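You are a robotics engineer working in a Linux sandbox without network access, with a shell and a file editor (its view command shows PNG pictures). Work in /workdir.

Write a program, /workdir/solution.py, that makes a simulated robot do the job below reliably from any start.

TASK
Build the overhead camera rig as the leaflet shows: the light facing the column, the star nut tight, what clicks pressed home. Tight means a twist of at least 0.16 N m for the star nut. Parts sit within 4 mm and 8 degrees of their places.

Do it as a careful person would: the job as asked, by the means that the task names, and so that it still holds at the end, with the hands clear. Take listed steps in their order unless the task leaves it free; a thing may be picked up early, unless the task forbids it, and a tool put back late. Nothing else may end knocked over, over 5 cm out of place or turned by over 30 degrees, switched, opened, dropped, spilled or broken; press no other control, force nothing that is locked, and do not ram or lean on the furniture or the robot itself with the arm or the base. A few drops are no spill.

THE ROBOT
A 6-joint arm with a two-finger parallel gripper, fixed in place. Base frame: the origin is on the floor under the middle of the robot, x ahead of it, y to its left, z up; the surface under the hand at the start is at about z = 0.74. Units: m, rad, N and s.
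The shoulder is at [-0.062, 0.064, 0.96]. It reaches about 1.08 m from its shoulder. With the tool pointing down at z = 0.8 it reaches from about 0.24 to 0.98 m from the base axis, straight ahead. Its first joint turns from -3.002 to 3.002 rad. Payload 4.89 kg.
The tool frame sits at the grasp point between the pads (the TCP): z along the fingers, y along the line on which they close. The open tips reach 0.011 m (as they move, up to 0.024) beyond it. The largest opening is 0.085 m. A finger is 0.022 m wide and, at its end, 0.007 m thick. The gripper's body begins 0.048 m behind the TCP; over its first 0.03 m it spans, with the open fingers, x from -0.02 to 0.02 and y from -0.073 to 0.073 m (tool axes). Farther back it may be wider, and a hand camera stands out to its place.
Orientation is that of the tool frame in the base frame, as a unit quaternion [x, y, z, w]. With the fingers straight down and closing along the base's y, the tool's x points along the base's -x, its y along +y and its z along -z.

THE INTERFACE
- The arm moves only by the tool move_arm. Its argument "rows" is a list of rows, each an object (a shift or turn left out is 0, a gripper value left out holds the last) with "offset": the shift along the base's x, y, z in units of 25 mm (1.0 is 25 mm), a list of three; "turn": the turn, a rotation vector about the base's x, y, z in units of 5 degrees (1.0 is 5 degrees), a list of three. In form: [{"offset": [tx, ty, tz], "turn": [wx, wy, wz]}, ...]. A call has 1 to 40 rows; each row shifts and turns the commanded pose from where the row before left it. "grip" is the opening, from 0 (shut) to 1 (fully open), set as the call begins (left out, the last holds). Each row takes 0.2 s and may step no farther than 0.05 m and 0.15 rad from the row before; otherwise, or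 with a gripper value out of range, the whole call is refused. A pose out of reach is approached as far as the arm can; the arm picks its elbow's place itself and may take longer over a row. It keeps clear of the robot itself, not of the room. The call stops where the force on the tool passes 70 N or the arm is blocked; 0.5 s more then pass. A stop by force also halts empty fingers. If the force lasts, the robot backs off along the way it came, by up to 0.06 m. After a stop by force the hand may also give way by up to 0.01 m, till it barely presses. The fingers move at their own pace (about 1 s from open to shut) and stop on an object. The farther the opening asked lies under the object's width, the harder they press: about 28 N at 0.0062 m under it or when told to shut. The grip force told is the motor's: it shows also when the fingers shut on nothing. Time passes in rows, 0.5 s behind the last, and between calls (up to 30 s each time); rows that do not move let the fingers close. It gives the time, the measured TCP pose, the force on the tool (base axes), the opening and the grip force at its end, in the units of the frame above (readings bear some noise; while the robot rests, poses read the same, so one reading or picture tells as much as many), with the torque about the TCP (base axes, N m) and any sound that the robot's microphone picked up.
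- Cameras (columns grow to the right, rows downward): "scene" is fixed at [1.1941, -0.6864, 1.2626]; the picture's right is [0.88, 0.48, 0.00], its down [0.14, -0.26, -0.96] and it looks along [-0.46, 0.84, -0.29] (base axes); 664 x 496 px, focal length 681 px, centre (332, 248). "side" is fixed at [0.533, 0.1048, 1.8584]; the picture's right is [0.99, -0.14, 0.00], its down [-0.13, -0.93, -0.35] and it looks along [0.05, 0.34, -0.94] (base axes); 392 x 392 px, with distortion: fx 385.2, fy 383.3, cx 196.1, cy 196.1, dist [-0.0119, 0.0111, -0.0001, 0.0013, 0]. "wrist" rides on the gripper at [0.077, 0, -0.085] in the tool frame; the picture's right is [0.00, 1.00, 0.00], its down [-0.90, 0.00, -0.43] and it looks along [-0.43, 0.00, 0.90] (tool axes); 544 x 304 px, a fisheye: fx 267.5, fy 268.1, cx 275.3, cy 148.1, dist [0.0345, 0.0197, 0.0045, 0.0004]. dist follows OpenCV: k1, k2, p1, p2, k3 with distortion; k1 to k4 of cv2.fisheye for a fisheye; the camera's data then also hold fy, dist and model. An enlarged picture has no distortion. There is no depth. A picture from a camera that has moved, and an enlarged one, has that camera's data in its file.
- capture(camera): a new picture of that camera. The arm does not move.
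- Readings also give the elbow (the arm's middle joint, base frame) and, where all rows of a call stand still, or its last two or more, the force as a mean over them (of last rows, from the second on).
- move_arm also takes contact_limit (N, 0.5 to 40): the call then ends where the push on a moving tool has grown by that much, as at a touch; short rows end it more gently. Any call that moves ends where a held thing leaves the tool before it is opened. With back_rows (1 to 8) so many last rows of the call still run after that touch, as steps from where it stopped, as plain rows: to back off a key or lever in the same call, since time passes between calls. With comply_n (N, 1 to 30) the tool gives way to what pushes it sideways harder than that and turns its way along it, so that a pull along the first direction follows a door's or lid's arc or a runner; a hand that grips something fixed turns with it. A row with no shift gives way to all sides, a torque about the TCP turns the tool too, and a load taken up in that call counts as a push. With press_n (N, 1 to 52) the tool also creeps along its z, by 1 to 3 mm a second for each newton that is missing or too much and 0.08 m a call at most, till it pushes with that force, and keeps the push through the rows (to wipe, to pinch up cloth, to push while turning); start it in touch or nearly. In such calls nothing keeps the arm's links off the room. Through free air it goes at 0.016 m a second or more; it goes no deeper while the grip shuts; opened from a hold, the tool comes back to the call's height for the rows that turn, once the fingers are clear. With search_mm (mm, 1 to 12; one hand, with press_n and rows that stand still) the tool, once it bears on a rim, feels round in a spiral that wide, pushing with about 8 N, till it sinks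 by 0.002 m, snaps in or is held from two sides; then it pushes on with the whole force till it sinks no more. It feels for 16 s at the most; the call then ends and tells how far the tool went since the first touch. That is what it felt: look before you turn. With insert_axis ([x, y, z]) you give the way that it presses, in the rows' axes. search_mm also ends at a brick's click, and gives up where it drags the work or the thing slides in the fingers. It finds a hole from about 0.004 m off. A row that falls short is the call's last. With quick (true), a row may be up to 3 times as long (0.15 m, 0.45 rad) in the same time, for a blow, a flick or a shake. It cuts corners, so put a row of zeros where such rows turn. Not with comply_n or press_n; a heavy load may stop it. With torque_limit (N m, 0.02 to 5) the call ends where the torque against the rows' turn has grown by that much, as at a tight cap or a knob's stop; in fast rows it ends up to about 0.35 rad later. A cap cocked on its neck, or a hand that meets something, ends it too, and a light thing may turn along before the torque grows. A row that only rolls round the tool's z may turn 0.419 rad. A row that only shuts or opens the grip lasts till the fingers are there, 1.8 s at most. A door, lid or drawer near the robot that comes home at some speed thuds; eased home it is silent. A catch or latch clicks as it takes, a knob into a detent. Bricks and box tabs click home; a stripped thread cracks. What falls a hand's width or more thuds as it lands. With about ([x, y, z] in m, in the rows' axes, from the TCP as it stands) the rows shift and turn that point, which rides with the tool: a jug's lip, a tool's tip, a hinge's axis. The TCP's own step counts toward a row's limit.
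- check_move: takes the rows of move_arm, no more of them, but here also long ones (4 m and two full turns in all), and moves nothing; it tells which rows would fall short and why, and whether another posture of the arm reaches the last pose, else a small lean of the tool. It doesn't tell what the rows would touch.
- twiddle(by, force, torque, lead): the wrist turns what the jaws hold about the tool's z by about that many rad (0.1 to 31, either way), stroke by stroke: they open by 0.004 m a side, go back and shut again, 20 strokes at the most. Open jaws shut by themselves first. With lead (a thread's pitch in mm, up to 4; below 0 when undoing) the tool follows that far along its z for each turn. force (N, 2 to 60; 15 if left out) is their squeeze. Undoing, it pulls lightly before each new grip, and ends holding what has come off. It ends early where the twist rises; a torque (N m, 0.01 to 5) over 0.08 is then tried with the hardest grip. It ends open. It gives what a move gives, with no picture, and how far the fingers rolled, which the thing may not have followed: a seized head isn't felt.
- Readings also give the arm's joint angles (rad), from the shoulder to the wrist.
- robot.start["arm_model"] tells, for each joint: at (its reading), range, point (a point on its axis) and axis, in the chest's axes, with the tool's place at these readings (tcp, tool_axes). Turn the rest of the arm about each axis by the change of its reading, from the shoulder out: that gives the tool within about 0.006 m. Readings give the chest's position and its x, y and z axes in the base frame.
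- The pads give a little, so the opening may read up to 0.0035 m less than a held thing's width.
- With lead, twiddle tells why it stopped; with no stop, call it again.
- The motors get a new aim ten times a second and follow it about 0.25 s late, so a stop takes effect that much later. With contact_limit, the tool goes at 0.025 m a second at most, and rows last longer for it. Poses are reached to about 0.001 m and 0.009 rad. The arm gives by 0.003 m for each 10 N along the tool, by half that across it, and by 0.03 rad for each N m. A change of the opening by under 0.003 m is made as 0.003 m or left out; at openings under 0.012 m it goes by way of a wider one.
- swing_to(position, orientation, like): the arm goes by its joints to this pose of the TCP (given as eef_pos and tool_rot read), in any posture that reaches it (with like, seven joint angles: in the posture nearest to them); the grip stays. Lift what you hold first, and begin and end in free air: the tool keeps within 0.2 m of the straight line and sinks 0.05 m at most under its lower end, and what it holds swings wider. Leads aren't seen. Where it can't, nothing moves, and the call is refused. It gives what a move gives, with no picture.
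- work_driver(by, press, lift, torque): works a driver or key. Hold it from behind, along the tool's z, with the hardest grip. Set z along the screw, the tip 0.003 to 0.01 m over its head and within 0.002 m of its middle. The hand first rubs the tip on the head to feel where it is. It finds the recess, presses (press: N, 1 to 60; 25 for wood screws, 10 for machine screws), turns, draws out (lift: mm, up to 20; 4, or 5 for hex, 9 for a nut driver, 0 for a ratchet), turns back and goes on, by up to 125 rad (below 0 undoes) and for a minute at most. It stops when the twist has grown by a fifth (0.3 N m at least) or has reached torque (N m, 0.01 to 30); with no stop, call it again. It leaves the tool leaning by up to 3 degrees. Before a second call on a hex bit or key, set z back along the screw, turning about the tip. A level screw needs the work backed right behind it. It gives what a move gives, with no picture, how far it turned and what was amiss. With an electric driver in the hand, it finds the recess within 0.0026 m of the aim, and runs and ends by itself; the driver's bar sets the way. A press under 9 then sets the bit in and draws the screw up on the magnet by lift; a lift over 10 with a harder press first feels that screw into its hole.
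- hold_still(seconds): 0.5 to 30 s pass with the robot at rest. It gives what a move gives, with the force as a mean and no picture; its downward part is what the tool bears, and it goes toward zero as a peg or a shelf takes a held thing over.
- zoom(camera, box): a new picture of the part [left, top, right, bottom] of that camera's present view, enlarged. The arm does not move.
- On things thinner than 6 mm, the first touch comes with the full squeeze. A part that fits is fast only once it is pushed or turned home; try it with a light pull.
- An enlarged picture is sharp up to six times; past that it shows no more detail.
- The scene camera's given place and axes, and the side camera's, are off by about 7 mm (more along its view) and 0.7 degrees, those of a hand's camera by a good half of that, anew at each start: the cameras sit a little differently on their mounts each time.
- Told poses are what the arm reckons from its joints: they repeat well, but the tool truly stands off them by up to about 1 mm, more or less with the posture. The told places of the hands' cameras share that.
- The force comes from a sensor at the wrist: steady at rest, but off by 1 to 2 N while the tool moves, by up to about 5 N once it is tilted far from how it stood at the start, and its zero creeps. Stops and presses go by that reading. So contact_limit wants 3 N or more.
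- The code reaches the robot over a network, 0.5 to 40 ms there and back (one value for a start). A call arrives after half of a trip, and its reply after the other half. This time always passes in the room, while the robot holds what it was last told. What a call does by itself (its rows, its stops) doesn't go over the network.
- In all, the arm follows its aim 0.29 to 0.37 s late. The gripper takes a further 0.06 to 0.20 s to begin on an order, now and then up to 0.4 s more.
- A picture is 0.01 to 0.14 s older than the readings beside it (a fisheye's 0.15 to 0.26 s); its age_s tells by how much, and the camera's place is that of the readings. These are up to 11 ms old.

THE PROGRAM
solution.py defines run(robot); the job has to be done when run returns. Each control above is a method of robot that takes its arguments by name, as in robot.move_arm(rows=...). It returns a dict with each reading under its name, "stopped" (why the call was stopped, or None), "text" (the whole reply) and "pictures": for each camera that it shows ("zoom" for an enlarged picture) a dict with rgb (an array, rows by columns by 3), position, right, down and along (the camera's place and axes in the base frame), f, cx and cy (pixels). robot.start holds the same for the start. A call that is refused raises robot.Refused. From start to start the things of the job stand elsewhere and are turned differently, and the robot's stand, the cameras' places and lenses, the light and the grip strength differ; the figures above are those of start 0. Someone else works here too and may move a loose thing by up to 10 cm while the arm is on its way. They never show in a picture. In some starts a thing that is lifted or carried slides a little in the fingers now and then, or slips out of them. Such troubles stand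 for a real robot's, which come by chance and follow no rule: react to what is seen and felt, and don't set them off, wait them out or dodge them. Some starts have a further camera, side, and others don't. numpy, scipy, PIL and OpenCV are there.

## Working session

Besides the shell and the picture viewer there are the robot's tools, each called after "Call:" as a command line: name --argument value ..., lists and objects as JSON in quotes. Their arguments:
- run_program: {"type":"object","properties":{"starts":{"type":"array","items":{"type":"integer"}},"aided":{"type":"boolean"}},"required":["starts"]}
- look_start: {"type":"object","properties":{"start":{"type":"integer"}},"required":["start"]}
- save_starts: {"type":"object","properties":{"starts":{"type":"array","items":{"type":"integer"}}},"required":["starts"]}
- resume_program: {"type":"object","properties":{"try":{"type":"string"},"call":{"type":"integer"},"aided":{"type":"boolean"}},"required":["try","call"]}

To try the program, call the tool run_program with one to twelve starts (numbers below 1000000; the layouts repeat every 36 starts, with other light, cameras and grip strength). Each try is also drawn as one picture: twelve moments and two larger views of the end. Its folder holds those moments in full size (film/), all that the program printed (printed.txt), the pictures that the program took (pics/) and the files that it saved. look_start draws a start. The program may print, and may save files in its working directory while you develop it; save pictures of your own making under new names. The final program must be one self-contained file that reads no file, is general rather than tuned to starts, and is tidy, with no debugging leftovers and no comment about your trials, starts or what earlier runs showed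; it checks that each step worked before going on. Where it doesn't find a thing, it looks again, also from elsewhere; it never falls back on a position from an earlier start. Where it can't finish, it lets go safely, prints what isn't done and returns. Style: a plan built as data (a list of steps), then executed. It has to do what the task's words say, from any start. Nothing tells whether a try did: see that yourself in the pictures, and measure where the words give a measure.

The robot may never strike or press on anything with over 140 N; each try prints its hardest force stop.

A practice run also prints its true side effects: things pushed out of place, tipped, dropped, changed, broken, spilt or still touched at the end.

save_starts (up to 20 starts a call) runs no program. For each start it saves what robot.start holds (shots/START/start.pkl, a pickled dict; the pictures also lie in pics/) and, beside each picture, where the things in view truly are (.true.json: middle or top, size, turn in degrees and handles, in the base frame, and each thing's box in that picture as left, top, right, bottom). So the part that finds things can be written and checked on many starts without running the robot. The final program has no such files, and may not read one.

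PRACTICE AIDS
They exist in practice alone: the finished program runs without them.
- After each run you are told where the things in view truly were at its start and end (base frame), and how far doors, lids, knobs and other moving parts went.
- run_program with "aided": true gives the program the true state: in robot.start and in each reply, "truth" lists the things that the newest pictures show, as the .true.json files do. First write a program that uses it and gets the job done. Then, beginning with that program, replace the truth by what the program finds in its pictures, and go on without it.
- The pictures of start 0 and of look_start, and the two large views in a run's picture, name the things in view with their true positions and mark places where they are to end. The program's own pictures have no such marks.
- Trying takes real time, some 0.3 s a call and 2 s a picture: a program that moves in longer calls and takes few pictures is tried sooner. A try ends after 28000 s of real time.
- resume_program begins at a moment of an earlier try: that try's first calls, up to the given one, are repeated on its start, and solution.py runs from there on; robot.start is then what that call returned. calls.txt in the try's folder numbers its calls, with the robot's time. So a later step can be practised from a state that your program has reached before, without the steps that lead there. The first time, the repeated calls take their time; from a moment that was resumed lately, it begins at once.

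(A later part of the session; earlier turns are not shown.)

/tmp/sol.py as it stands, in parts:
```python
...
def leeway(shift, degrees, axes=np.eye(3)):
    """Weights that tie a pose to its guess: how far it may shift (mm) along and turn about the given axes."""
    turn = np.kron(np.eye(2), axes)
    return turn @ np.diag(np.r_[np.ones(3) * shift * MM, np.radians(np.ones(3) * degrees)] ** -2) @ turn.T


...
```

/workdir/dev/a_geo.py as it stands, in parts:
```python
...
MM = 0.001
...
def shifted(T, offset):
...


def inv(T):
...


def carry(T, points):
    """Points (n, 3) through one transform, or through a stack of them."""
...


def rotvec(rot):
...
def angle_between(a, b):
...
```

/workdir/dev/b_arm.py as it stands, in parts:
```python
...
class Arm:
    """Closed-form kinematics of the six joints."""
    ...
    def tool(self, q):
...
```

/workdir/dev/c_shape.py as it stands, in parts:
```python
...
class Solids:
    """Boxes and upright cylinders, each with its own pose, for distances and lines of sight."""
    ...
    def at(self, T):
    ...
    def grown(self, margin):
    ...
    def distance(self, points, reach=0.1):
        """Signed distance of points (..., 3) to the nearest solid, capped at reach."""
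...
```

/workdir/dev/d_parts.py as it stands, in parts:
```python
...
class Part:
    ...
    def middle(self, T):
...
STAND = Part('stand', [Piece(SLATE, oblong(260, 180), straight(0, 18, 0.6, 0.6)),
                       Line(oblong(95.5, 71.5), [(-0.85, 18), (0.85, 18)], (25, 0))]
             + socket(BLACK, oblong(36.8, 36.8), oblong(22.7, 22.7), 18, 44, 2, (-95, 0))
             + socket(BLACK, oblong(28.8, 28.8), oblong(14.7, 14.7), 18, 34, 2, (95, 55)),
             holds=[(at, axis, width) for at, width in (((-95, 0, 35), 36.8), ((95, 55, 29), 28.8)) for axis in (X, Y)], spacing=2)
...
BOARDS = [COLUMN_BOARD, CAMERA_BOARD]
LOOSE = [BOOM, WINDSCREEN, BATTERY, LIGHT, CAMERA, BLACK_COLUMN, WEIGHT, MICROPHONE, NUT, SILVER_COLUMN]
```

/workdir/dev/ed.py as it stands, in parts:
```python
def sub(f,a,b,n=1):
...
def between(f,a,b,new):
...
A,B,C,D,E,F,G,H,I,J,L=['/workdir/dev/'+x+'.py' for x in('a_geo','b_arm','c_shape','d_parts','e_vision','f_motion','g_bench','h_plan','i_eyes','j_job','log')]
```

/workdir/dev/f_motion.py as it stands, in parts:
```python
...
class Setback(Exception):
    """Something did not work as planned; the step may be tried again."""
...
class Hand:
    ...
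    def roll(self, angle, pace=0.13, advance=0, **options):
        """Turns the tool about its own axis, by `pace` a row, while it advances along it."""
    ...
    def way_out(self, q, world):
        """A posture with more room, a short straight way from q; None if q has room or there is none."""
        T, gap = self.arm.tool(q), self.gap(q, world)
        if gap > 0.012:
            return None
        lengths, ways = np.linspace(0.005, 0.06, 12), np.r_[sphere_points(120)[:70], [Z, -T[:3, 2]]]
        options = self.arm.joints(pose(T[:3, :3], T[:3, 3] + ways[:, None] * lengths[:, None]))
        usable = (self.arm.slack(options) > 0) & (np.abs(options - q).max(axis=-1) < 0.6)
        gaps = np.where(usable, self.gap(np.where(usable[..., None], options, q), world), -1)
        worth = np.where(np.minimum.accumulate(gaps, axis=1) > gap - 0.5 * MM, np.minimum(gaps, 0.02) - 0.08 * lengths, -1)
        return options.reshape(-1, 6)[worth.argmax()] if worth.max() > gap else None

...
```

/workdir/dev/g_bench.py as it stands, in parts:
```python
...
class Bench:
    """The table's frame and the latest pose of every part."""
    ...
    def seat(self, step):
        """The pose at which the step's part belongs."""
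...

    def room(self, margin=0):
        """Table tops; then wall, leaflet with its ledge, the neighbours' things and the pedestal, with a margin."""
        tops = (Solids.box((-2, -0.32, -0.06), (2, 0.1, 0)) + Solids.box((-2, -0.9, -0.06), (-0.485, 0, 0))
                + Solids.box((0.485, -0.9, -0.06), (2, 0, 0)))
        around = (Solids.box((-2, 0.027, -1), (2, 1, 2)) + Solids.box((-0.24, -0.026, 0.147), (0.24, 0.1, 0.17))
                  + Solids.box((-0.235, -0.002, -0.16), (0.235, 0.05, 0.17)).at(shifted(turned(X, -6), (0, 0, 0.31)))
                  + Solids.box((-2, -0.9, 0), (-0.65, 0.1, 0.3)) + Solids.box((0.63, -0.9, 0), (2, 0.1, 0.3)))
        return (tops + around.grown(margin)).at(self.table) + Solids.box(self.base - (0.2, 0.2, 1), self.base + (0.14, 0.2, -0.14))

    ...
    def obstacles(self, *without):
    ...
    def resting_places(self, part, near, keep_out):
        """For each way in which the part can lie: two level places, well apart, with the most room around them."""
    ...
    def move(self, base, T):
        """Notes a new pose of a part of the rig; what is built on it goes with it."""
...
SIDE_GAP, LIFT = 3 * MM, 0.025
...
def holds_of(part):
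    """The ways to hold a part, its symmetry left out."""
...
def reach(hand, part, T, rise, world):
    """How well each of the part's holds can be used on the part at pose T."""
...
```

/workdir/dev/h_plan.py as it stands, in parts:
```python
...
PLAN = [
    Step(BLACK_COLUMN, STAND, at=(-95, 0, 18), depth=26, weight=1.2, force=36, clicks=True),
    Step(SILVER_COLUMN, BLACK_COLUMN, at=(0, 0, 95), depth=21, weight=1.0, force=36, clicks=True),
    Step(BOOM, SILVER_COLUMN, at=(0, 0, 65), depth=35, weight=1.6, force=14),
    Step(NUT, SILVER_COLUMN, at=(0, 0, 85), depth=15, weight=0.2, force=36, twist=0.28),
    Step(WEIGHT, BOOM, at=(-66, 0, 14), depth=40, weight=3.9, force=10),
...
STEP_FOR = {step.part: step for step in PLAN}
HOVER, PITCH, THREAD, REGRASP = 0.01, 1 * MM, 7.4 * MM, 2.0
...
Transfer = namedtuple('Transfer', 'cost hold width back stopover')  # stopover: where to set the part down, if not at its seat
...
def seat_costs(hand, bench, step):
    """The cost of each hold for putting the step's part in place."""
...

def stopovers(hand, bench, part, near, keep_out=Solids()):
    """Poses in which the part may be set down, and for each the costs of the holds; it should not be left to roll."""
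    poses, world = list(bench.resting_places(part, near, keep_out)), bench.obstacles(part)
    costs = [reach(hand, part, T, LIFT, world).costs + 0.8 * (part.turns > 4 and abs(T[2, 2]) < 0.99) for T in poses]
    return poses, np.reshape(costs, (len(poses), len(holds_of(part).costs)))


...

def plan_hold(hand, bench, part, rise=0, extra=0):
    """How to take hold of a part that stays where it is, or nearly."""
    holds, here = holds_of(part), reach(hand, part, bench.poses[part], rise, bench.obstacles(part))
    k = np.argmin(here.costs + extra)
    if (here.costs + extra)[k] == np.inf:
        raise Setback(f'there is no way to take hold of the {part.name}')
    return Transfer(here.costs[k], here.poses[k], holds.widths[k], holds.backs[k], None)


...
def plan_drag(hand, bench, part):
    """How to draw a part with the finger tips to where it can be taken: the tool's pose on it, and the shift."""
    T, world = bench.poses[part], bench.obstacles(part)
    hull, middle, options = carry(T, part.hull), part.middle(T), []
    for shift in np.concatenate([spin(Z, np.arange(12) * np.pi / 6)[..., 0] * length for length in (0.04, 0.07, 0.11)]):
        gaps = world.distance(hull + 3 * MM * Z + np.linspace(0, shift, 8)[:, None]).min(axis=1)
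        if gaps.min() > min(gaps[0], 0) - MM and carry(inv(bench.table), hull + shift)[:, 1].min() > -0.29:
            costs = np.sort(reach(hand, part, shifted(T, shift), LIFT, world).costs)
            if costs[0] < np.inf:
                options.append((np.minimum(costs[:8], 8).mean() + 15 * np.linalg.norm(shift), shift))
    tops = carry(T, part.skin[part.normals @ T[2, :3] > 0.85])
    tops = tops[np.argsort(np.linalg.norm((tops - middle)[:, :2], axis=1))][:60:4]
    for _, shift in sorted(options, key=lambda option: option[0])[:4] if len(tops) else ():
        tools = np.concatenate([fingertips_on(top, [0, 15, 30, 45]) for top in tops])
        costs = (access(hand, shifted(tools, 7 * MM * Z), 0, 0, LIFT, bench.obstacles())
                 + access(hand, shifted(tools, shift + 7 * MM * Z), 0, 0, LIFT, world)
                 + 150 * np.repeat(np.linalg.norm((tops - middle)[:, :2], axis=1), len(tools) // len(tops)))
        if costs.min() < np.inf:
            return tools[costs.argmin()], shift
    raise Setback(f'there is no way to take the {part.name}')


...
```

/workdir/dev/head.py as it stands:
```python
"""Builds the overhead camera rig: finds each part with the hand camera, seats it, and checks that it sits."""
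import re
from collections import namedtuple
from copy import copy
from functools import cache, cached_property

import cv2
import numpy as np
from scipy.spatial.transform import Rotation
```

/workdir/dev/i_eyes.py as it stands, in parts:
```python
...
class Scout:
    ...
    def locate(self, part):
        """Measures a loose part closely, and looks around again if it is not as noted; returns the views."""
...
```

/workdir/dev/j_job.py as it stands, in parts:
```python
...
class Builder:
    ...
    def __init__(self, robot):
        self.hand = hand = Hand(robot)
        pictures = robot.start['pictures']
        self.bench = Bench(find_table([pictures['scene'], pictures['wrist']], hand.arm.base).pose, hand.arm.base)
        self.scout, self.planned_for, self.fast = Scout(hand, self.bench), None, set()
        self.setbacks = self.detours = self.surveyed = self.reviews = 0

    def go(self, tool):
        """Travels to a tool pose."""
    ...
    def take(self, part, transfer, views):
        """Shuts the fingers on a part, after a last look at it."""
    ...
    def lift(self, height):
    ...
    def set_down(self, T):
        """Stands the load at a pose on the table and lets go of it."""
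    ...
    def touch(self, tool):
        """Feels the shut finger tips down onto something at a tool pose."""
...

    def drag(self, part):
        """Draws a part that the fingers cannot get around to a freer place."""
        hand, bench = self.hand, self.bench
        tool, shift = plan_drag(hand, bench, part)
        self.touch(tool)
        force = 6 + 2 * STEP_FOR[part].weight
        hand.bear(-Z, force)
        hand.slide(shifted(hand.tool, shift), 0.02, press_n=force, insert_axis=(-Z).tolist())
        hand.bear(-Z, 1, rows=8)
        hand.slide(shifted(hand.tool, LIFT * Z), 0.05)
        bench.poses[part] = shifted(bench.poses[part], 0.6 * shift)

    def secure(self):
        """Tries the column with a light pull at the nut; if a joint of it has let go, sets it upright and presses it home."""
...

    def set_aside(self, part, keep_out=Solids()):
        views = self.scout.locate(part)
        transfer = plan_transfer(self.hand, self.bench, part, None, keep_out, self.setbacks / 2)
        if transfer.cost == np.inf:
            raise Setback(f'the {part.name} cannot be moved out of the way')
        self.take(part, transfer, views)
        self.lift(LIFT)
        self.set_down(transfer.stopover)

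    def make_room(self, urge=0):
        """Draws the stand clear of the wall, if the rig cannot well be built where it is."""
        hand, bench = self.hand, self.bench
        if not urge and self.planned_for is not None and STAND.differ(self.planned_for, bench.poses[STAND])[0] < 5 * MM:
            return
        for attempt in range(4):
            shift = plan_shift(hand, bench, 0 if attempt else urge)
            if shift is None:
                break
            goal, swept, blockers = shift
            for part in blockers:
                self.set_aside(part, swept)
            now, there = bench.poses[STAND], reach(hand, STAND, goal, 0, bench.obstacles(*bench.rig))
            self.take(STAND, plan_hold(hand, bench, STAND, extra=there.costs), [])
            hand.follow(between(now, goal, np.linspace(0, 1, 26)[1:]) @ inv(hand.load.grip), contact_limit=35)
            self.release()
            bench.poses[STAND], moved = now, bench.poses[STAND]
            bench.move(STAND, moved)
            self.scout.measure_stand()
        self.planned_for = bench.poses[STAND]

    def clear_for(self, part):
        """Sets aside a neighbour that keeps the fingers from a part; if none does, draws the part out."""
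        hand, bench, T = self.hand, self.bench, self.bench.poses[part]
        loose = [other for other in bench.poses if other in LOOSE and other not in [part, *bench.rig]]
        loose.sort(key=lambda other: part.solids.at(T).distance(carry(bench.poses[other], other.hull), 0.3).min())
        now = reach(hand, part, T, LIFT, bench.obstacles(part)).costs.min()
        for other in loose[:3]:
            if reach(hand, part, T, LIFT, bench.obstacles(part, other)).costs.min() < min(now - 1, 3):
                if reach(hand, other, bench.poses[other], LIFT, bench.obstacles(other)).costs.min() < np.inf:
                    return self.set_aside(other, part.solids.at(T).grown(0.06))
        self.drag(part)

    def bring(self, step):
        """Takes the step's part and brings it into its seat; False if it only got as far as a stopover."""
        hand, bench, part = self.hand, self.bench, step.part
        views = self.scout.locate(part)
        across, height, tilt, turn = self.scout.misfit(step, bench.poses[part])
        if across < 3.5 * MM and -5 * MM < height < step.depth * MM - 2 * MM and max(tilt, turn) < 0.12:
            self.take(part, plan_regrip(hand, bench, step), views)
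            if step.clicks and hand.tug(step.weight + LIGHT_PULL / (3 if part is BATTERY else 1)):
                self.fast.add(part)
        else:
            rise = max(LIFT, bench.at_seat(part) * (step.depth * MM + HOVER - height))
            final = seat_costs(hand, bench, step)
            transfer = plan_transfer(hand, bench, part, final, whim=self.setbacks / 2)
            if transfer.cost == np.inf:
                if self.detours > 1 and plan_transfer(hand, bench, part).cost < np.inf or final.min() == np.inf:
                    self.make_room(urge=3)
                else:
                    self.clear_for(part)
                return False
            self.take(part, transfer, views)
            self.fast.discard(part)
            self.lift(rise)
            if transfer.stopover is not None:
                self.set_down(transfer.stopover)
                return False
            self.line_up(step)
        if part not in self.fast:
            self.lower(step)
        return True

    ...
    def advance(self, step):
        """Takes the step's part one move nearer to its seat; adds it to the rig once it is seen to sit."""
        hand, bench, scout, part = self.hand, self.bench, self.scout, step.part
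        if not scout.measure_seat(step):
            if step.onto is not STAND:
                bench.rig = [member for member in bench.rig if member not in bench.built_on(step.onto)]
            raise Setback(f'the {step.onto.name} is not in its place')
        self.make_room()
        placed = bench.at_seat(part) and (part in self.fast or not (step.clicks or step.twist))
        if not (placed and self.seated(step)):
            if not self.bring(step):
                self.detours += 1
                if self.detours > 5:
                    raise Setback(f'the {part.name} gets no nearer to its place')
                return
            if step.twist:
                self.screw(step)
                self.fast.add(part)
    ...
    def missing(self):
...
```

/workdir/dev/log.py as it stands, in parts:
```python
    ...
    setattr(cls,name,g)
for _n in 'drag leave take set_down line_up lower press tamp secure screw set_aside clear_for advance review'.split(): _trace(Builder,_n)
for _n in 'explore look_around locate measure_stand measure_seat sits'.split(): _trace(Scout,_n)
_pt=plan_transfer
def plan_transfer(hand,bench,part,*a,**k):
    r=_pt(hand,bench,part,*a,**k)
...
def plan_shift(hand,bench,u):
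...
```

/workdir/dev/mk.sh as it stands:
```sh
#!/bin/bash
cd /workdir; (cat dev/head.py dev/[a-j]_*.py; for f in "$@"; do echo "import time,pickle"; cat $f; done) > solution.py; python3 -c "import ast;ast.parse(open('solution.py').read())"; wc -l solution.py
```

```bash
cd /workdir/dev; cat ed.py; python3 - <<'E'
from ed import *
sub(G,'''    def room(self, margin=0):''','''    def foreseen(self, step):
        """The bench as it will be when the step is due."""
        later = copy(self)
        later.poses, later.rig = dict(self.poses), list(self.rig)
        for earlier in PLAN[:PLAN.index(step)]:
            if earlier.part not in later.rig:
                later.poses[earlier.part] = later.seat(earlier)
                later.rig.append(earlier.part)
        return later

    def room(self, margin=0):''')
between(H,'def stopovers(','def plan_hold(','''def resting_costs(hand, bench, part, poses):
    """For each pose in which the part may be set down, the costs of the holds; it should not be left to roll."""
    world = bench.obstacles(part)
    costs = [reach(hand, part, T, LIFT, world).costs + 0.8 * (part.turns > 4 and abs(T[2, 2]) < 0.99) for T in poses]
    return np.reshape(costs, (len(poses), len(holds_of(part).costs)))


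def plan_transfer(hand, bench, part, aside=False, keep_out=Solids(), whim=0.0):
    """How to take a part next: for its seat, directly or by stopovers; or to set it aside where it is handy when it is due."""
    holds, T, later = holds_of(part), bench.poses[part], bench.foreseen(STEP_FOR[part])
    here, final = reach(hand, part, T, LIFT, bench.obstacles(part)), seat_costs(hand, later, STEP_FOR[part])
    first = here.costs + whim * hand.rng.random(len(here.costs))
    totals, places = [first + (np.inf if aside else final)], [None]
    if first.min() < np.inf and totals[0].min() > min(first.min() + final.min(), 2) + REGRASP:
        poses = list(bench.resting_places(part, part.middle(T), keep_out))
        costs = resting_costs(hand, bench, part, poses)
        again = resting_costs(hand, later, part, poses) if aside else costs
        onward = (again + final).min(axis=1)
        hops = np.reshape([(again + row).min(axis=1) for row in again], (len(poses), len(poses))) + REGRASP
        for _ in range(3):
            onward = np.minimum(onward, (hops + onward).min(axis=1, initial=np.inf))
        onward = np.minimum(onward, 20) if aside else onward
        totals, places = totals + list(first + costs + onward[:, None] + REGRASP), places + poses
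    place, k = np.unravel_index(np.argmin(totals), np.shape(totals))
    return Transfer(totals[place][k], here.poses[k], holds.widths[k], holds.backs[k], places[place])


def hemmed_in(hand, bench, step):
    """Whether the step's part is better freed now than when it is due and the rig stands in the way."""
    waiting = plan_transfer(hand, bench.foreseen(step), step.part).cost
    return waiting == np.inf or (waiting > 7 and plan_transfer(hand, bench, step.part, aside=True).cost < waiting - 1.5)


''')
between(J,'    def set_aside(','    def make_room(','''    def set_aside(self, part, keep_out=Solids()):
        """Moves a part to a free place; False if there is no way to."""
        views = self.scout.locate(part)
        transfer = plan_transfer(self.hand, self.bench, part, True, keep_out, self.setbacks / 2)
        if transfer.cost == np.inf:
            return False
        self.take(part, transfer, views)
        self.lift(LIFT)
        self.set_down(transfer.stopover)
        return True

''')
sub(J,'''            for part in blockers:
                self.set_aside(part, swept)
''','''            for part in blockers:
                if not self.set_aside(part, swept):
                    self.clear_for(part)
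                    raise Setback(f'the {part.name} is still in the way of the stand')
''')
sub(J,'''                if reach(hand, other, bench.poses[other], LIFT, bench.obstacles(other)).costs.min() < np.inf:
                    return self.set_aside(other, part.solids.at(T).grown(0.06))
        self.drag(part)
''','''                if self.set_aside(other, part.solids.at(T).grown(0.06)):
                    return
        self.drag(part)

    def think_ahead(self):
        """Frees the parts that would be hard to take once the rig has grown."""
        hand, bench = self.hand, self.bench
        for step in self.missing()[1:]:
            while self.leeway[step.part] and step.part in bench.poses and hemmed_in(hand, bench, step):
                self.leeway[step.part] -= 1
                if not self.set_aside(step.part):
                    self.clear_for(step.part)
            self.leeway[step.part] = 0
''')
sub(J,'self.leeway','self.chances') if False else None
s=open(J).read().replace('self.leeway[','self.chances[');open(J,'w').write(s)
sub(J,'''        self.setbacks = self.detours = self.surveyed = self.reviews = 0
''','''        self.setbacks = self.detours = self.surveyed = self.reviews = 0
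        self.chances = dict.fromkeys(LOOSE, 3)  # how often each part may yet be handled ahead of its step
''')
sub(J,'''            final = seat_costs(hand, bench, step)
            transfer = plan_transfer(hand, bench, part, final, whim=self.setbacks / 2)
            if transfer.cost == np.inf:
                if self.detours > 1 and plan_transfer(hand, bench, part).cost < np.inf or final.min() == np.inf:
''','''            transfer = plan_transfer(hand, bench, part, whim=self.setbacks / 2)
            if transfer.cost == np.inf:
                free = self.detours > 1 and plan_transfer(hand, bench, part, aside=True).cost < np.inf
                if free or seat_costs(hand, bench, step).min() == np.inf:
''')
sub(J,'''        self.make_room()
        placed''','''        self.make_room()
        self.think_ahead()
        placed''')
E
cat > t5.py <<'E'
from lib import *
class H(Hand):
    def __init__(s): s.arm=Arm(pickle.load(open('shots/0/start.pkl','rb')));s.q=np.array([.7,.3,1.6,1.8,1.57,0]);s.rng=np.random.default_rng(0);s.barred=[];s.load=None;s.width=.085
PART={p.name:p for p in LOOSE+BOARDS+[STAND]}
def load(d):
    if os.path.exists(d+'/poses.pkl'): table,P=pickle.load(open(d+'/poses.pkl','rb'));base=np.array([.06,0,.96])
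    else: D=pickle.load(open(d+'/log.pkl','rb'));st=[s for s in D['states'] if 'stand' in s['poses']][0];table,P=st['table'],st['poses'];base=np.array([.06,0,.96])
    bench=Bench(table,base);bench.poses={PART[n]:T for n,T in P.items()};return bench
class Sim(Builder):
    def __init__(s,bench):
        s.hand=H();s.bench=bench;s.out=[];s.setbacks=0;s.chances=dict.fromkeys(LOOSE,3)
    def xy(s,T): return (inv(s.bench.table)@T)[:2,3].round(3)/MM
    def set_aside(s,part,keep_out=Solids()):
        tr=plan_transfer(s.hand,s.bench,part,True,keep_out)
        if tr.cost==np.inf: return False
        s.bench.poses[part]=tr.stopover;s.out.append(f'ASIDE({part.name[:3]} {tr.cost:.1f} {s.xy(tr.stopover)})');return True
    def drag(s,part):
        try: tool,sh=plan_drag(s.hand,s.bench,part);s.out.append(f'DRAG({part.name[:3]} {(s.bench.table[:3,:3].T@sh/MM)[:2].round()} lean{np.degrees(angle_between(tool[:3,2],-Z)):.0f})');s.bench.poses[part]=shifted(s.bench.poses[part],sh)
        except Setback: s.out.append(f'NODRAG({part.name[:3]})')
if __name__=='__main__':
  for d in sys.argv[1:]:
    bench=load(d);table=bench.table;S=Sim(bench);h=S.hand;out=S.out
    t=time.time();out.append(d[14:]);r=plan_shift(h,bench,0)
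    if r:
        g=inv(table)@r[0];e=inv(table)@bench.poses[STAND];out.append(f'shift {(g-e)[:2,3].round(3)/MM} {np.degrees(rotvec(g[:3,:3]@e[:3,:3].T)[2]):.0f}')
        for p in r[2]: S.set_aside(p,r[1])
        bench.move(STAND,r[0])
    S.think_ahead()
    for step in PLAN:
        out.append(step.part.name[:3])
        for k in range(4):
            tr=plan_transfer(h,bench,step.part);out.append(f'{tr.cost:.1f}')
            if tr.cost==np.inf: S.clear_for(step.part);continue
            if tr.stopover is None: break
            bench.poses[step.part]=tr.stopover;out.append('>')
        bench.poses[step.part]=bench.seat(step);bench.rig.append(step.part)
    print(' '.join(out),f'{time.time()-t:.0f}s',flush=True)
E
cd ..; (python3 dev/t5.py runs/010_start{48,1,13,14,15,16} > /tmp/a.txt 2>&1 &) ; timeout 560 python3 dev/t5.py runs/010_start{17,18,2,3,5,7}; sleep 5; cat /tmp/a.txt
```

```text
def sub(f,a,b,n=1):
    s=open(f).read(); assert s.count(a)>=1,(f,a); assert n!=1 or s.count(a)==1,(f,a,s.count(a)); open(f,'w').write(s.replace(a,b))
def between(f,a,b,new):
    s=open(f).read();i=s.index(a);j=s.index(b,i) if b else len(s);open(f,'w').write(s[:i]+new+s[j:])
A,B,C,D,E,F,G,H,I,J,L=['/workdir/dev/'+x+'.py' for x in('a_geo','b_arm','c_shape','d_parts','e_vision','f_motion','g_bench','h_plan','i_eyes','j_job','log')]
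17 shift [-25. -30.] 0 ASIDE(lig 11.8 [ -17. -190.]) bla 0.2 sil 0.4 boo 1.5 sta 0.9 cou 1.4 cam 3.2 bat 2.3 mic 4.0 win 1.6 lig 7.4 > 1.0 55s
18 shift [ -0. -75.] -0 bla 0.1 sil 0.2 boo 1.5 sta 0.9 cou 0.7 cam 3.5 > 1.3 bat 1.8 mic 4.3 win 0.4 lig 2.9 > 0.6 28s
2 shift [  0. -45.] -14 bla 0.2 sil 0.5 boo 1.3 sta 5.3 > 0.9 cou 2.4 cam 0.4 bat 1.8 mic 4.8 win 2.2 lig 8.2 > 3.3 45s
3 shift [ -0. -15.] -14 bla 0.1 sil 0.5 boo 1.3 sta 4.0 > 0.8 cou 0.7 cam 3.8 > 1.3 bat 2.1 mic 3.0 win 1.3 lig 3.3 25s
5 shift [0. 0.] 14 bla 0.1 sil 0.2 boo 2.2 sta 5.8 > 0.9 cou 0.9 cam 0.4 bat 1.8 mic 3.0 win 0.3 lig 11.3 > 6.8 > 1.2 43s
7 shift [  0. -60.] 0 ASIDE(lig 6.6 [-225. -214.]) bla 0.3 sil 0.2 boo 2.2 sta 7.0 > 0.8 cou 1.6 cam 4.7 > 1.3 bat 1.8 mic 3.4 win 0.2 lig 0.5 48s
48 shift [  0. -75.] 0 ASIDE(sil 2.6 [-270. -154.]) ASIDE(bla 2.5 [-375. -154.]) ASIDE(sta 10.4 [ -22. -130.]) bla 0.3 sil 0.3 boo 1.8 sta 4.3 cou 1.5 cam 0.7 bat 3.2 mic 10.0 > 3.1 win 1.0 lig 4.5 46s
1 shift [0. 0.] -14 DRAG(cam [ 68. -18.] lean45) bla 0.2 sil 0.2 boo 7.7 > 1.4 sta 0.7 cou 0.5 cam 4.1 > 1.3 bat 1.9 mic 2.8 win 0.5 lig 3.8 33s
13 ASIDE(lig 6.6 [ 375. -250.]) bla 0.1 sil 0.2 boo 1.4 sta 4.2 > 0.8 cou 0.4 cam 1.4 bat 2.2 mic 3.8 win 0.4 lig 0.3 40s
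14 bla 0.2 sil 0.2 boo 2.0 sta 0.5 cou 2.3 cam 1.8 bat 2.2 mic 3.5 win 0.4 lig 8.1 > 3.7 34s
15 shift [  0. -45.] -14 ASIDE(mic 5.4 [ 300. -190.]) ASIDE(cam 4.3 [  13. -154.]) bla 0.2 sil 0.5 boo 1.7 sta 0.8 cou 0.5 cam 1.3 bat 1.8 mic 0.1 win 1.4 lig 2.5 25s
16 shift [0. 0.] -14 NODRAG(lig) NODRAG(lig) NODRAG(lig) bla 0.1 sil 0.2 boo 1.5 sta 11.2 > 4.2 cou 0.9 cam 0.4 bat 2.1 mic 8.6 > 2.6 win 3.6 lig inf DRAG(lig [-39. -10.] lean15) 4.3 30s
```

```bash
cd /workdir/dev; python3 - <<'E'
from ed import *
between(H,'def hemmed_in(','def plan_hold(','''def pick_cost(hand, bench, part, *without):
    """The cost of taking a part from where it lies, were these others not there."""
    return reach(hand, part, bench.poses[part], LIFT, bench.obstacles(part, *without)).costs.min()


def hemmed_in(hand, bench, step):
    """Whether the step's part is better freed early than when it is due and the rig stands in the way."""
    waiting = plan_transfer(hand, bench.foreseen(step), step.part).cost
    return waiting == np.inf or (waiting > 9 and plan_transfer(hand, bench, step.part, aside=True).cost < waiting - 2)


def blockers_of(hand, bench, part):
    """The neighbours, due after a part, that keep the fingers from it and can themselves be taken."""
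    others = [step.part for step in PLAN[PLAN.index(STEP_FOR[part]) + 1:] if step.part in bench.poses and step.part not in bench.rig]
    others.sort(key=lambda other: part.solids.at(bench.poses[part]).distance(carry(bench.poses[other], other.hull), 0.3).min())
    limit = min(pick_cost(hand, bench, part) - 1, 3)
    return [other for other in others[:3] if pick_cost(hand, bench, part, other) < limit and pick_cost(hand, bench, other) < np.inf]


''')
sub(H,"the tool's pose on it, and the shift.","the tool's pose on it and the shift, or None.")
sub(H,"""    raise Setback(f'there is no way to take the {part.name}')
""","""    return None
""")
between(J,'    def drag(','        self.touch(tool)\n        force','''    def drag(self, part):
        """Draws a part that the fingers cannot get around to a freer place; False if there is no way to."""
        hand, bench = self.hand, self.bench
        plan = plan_drag(hand, bench, part) and self.scout.locate(part) and plan_drag(hand, bench, part)
        if not plan:
            return False
        tool, shift = plan
''')
sub(J,'''0.6 * shift)
''','''0.6 * shift)
        return True
''')
between(J,'    def clear_for(','    def bring(','''    def clear_for(self, part):
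        """Sets aside a neighbour that keeps the fingers from a part, else draws the part out; False if neither can be done."""
        around = part.solids.at(self.bench.poses[part]).grown(0.06)
        return any(self.set_aside(other, around) for other in blockers_of(self.hand, self.bench, part)) or self.drag(part)

    def free_early(self, step):
        """Frees a part that is not yet due, unless that will be easier after the next steps; True if something was moved."""
        stages = [self.bench.foreseen(earlier) for earlier in self.missing()[:self.missing().index(step)]]
        costs = [pick_cost(self.hand, stage, step.part) for stage in stages]
        if min(costs) == np.inf:
            return self.clear_for(step.part)
        return costs[0] < min(costs) + 0.5 and self.set_aside(step.part)

    def think_ahead(self):
        """Deals with the parts that would be hard to take once the rig has grown."""
        for step in self.missing()[1:]:
            while self.chances[step.part] and step.part in self.bench.poses:
                if not hemmed_in(self.hand, self.bench, step):
                    self.chances[step.part] = 0
                    break
                self.chances[step.part] -= 1
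                if not self.free_early(step):
                    self.chances[step.part] += 1
                    break

''')
sub(J,'''                else:
                    self.clear_for(part)
                return False
''','''                elif not self.clear_for(part):
                    raise Setback(f'there is no way to take the {part.name}')
                return False
''')
s=open('t5.py').read()
s=s.replace("try: tool,sh=plan_drag(s.hand,s.bench,part);","try: tool,sh=plan_drag(s.hand,s.bench,part);").replace("shifted(s.bench.poses[part],sh)\n","shifted(s.bench.poses[part],sh);return True\n").replace("except Setback: s.out","except TypeError: s.out").replace("    S.think_ahead()\n    for step in PLAN:\n","    for step in PLAN:\n        S.think_ahead()\n")
open('t5.py','w').write(s)
E
cd ..; (python3 dev/t5.py runs/010_start{48,1,13,14,15,16} > /tmp/a.txt 2>&1 &) ; timeout 560 python3 dev/t5.py runs/010_start{17,18,2,3,5,7}; sleep 15; cat /tmp/a.txt
```

```text
17 shift [-25. -30.] 0 bla 0.2 sil 0.4 boo 1.5 sta 0.9 cou 1.4 cam 3.2 bat 2.3 mic 4.0 win 1.6 lig 13.5 > 8.5 > 2.6 38s
18 shift [ -0. -75.] -0 bla 0.1 sil 0.2 boo 1.5 sta 0.9 cou 0.7 cam 3.5 > 1.3 bat 1.8 mic 4.3 win 0.4 lig 2.9 > 0.6 27s
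2 shift [  0. -45.] -14 bla 0.2 sil 0.5 boo 1.3 sta 5.3 > 0.9 cou 2.4 cam 0.4 bat 1.8 mic 4.8 win 2.2 lig 8.2 > 3.3 34s
3 shift [ -0. -15.] -14 bla 0.1 sil 0.5 boo 1.3 sta 4.0 > 0.8 cou 0.7 cam 3.8 > 1.3 bat 2.1 mic 3.0 win 1.3 lig 3.3 25s
5 shift [0. 0.] 14 bla 0.1 sil 0.2 boo 2.2 sta 5.8 > 0.9 cou 0.9 cam 0.4 bat 1.8 mic 3.0 win 0.3 lig 11.3 > 6.8 > 1.2 41s
7 shift [  0. -60.] 0 bla 0.3 sil 0.2 boo 2.2 sta 6.9 > 0.7 cou 1.6 cam 4.7 > 1.3 bat 2.7 mic 3.4 win 0.2 lig 8.9 > 4.6 40s
48 shift [  0. -75.] 0 NODRAG(sta) bla 0.3 DRAG(sta [-39. -10.] lean45) ASIDE(sta 10.6 [-355. -149.]) sil 0.4 boo 1.8 sta 4.1 cou 1.5 cam 0.7 bat 3.2 mic 10.0 > 3.1 win 1.0 lig 4.5 48s
1 shift [0. 0.] -14 DRAG(cam [ 68. -18.] lean45) bla 0.2 sil 0.2 boo 7.7 > 1.4 sta 0.7 cou 0.5 cam 4.1 > 1.3 bat 1.9 mic 2.8 win 0.5 lig 3.8 26s
13 ASIDE(lig 6.6 [ 375. -250.]) bla 0.1 sil 0.2 boo 1.4 sta 4.2 > 0.8 cou 0.4 cam 1.4 bat 2.2 mic 3.8 win 0.4 lig 0.3 37s
14 bla 0.2 sil 0.2 boo 2.0 sta 0.5 cou 2.3 cam 1.8 bat 2.2 mic 3.5 win 0.4 lig 8.1 > 3.7 24s
15 shift [  0. -45.] -14 ASIDE(mic 5.4 [ 300. -190.]) ASIDE(cam 4.3 [  13. -154.]) bla 0.2 sil 0.5 boo 1.7 sta 0.8 cou 0.5 cam 1.3 bat 1.8 mic 0.1 win 1.4 lig 2.5 23s
16 shift [0. 0.] -14 NODRAG(lig) bla 0.1 NODRAG(lig) sil 0.2 NODRAG(lig) boo 1.5 NODRAG(lig) sta 11.2 > 4.2 NODRAG(lig) cou 0.9 NODRAG(lig) cam 0.4 NODRAG(lig) bat 2.1 NODRAG(lig) mic 8.6 > 2.6 NODRAG(lig) win 3.6 lig inf DRAG(lig [-39. -10.] lean15) 4.3 30s
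```

```bash
cd /workdir; sed -i "s/def plan_transfer(hand,bench,part,\*a,\*\*k):/def plan_transfer(hand,bench,part,*a,**k):/; s/'drag leave take/'free_early drag leave take/" dev/log.py; dev/mk.sh dev/log.py; python3 -c "import solution"
```

```text
2382 solution.py
```

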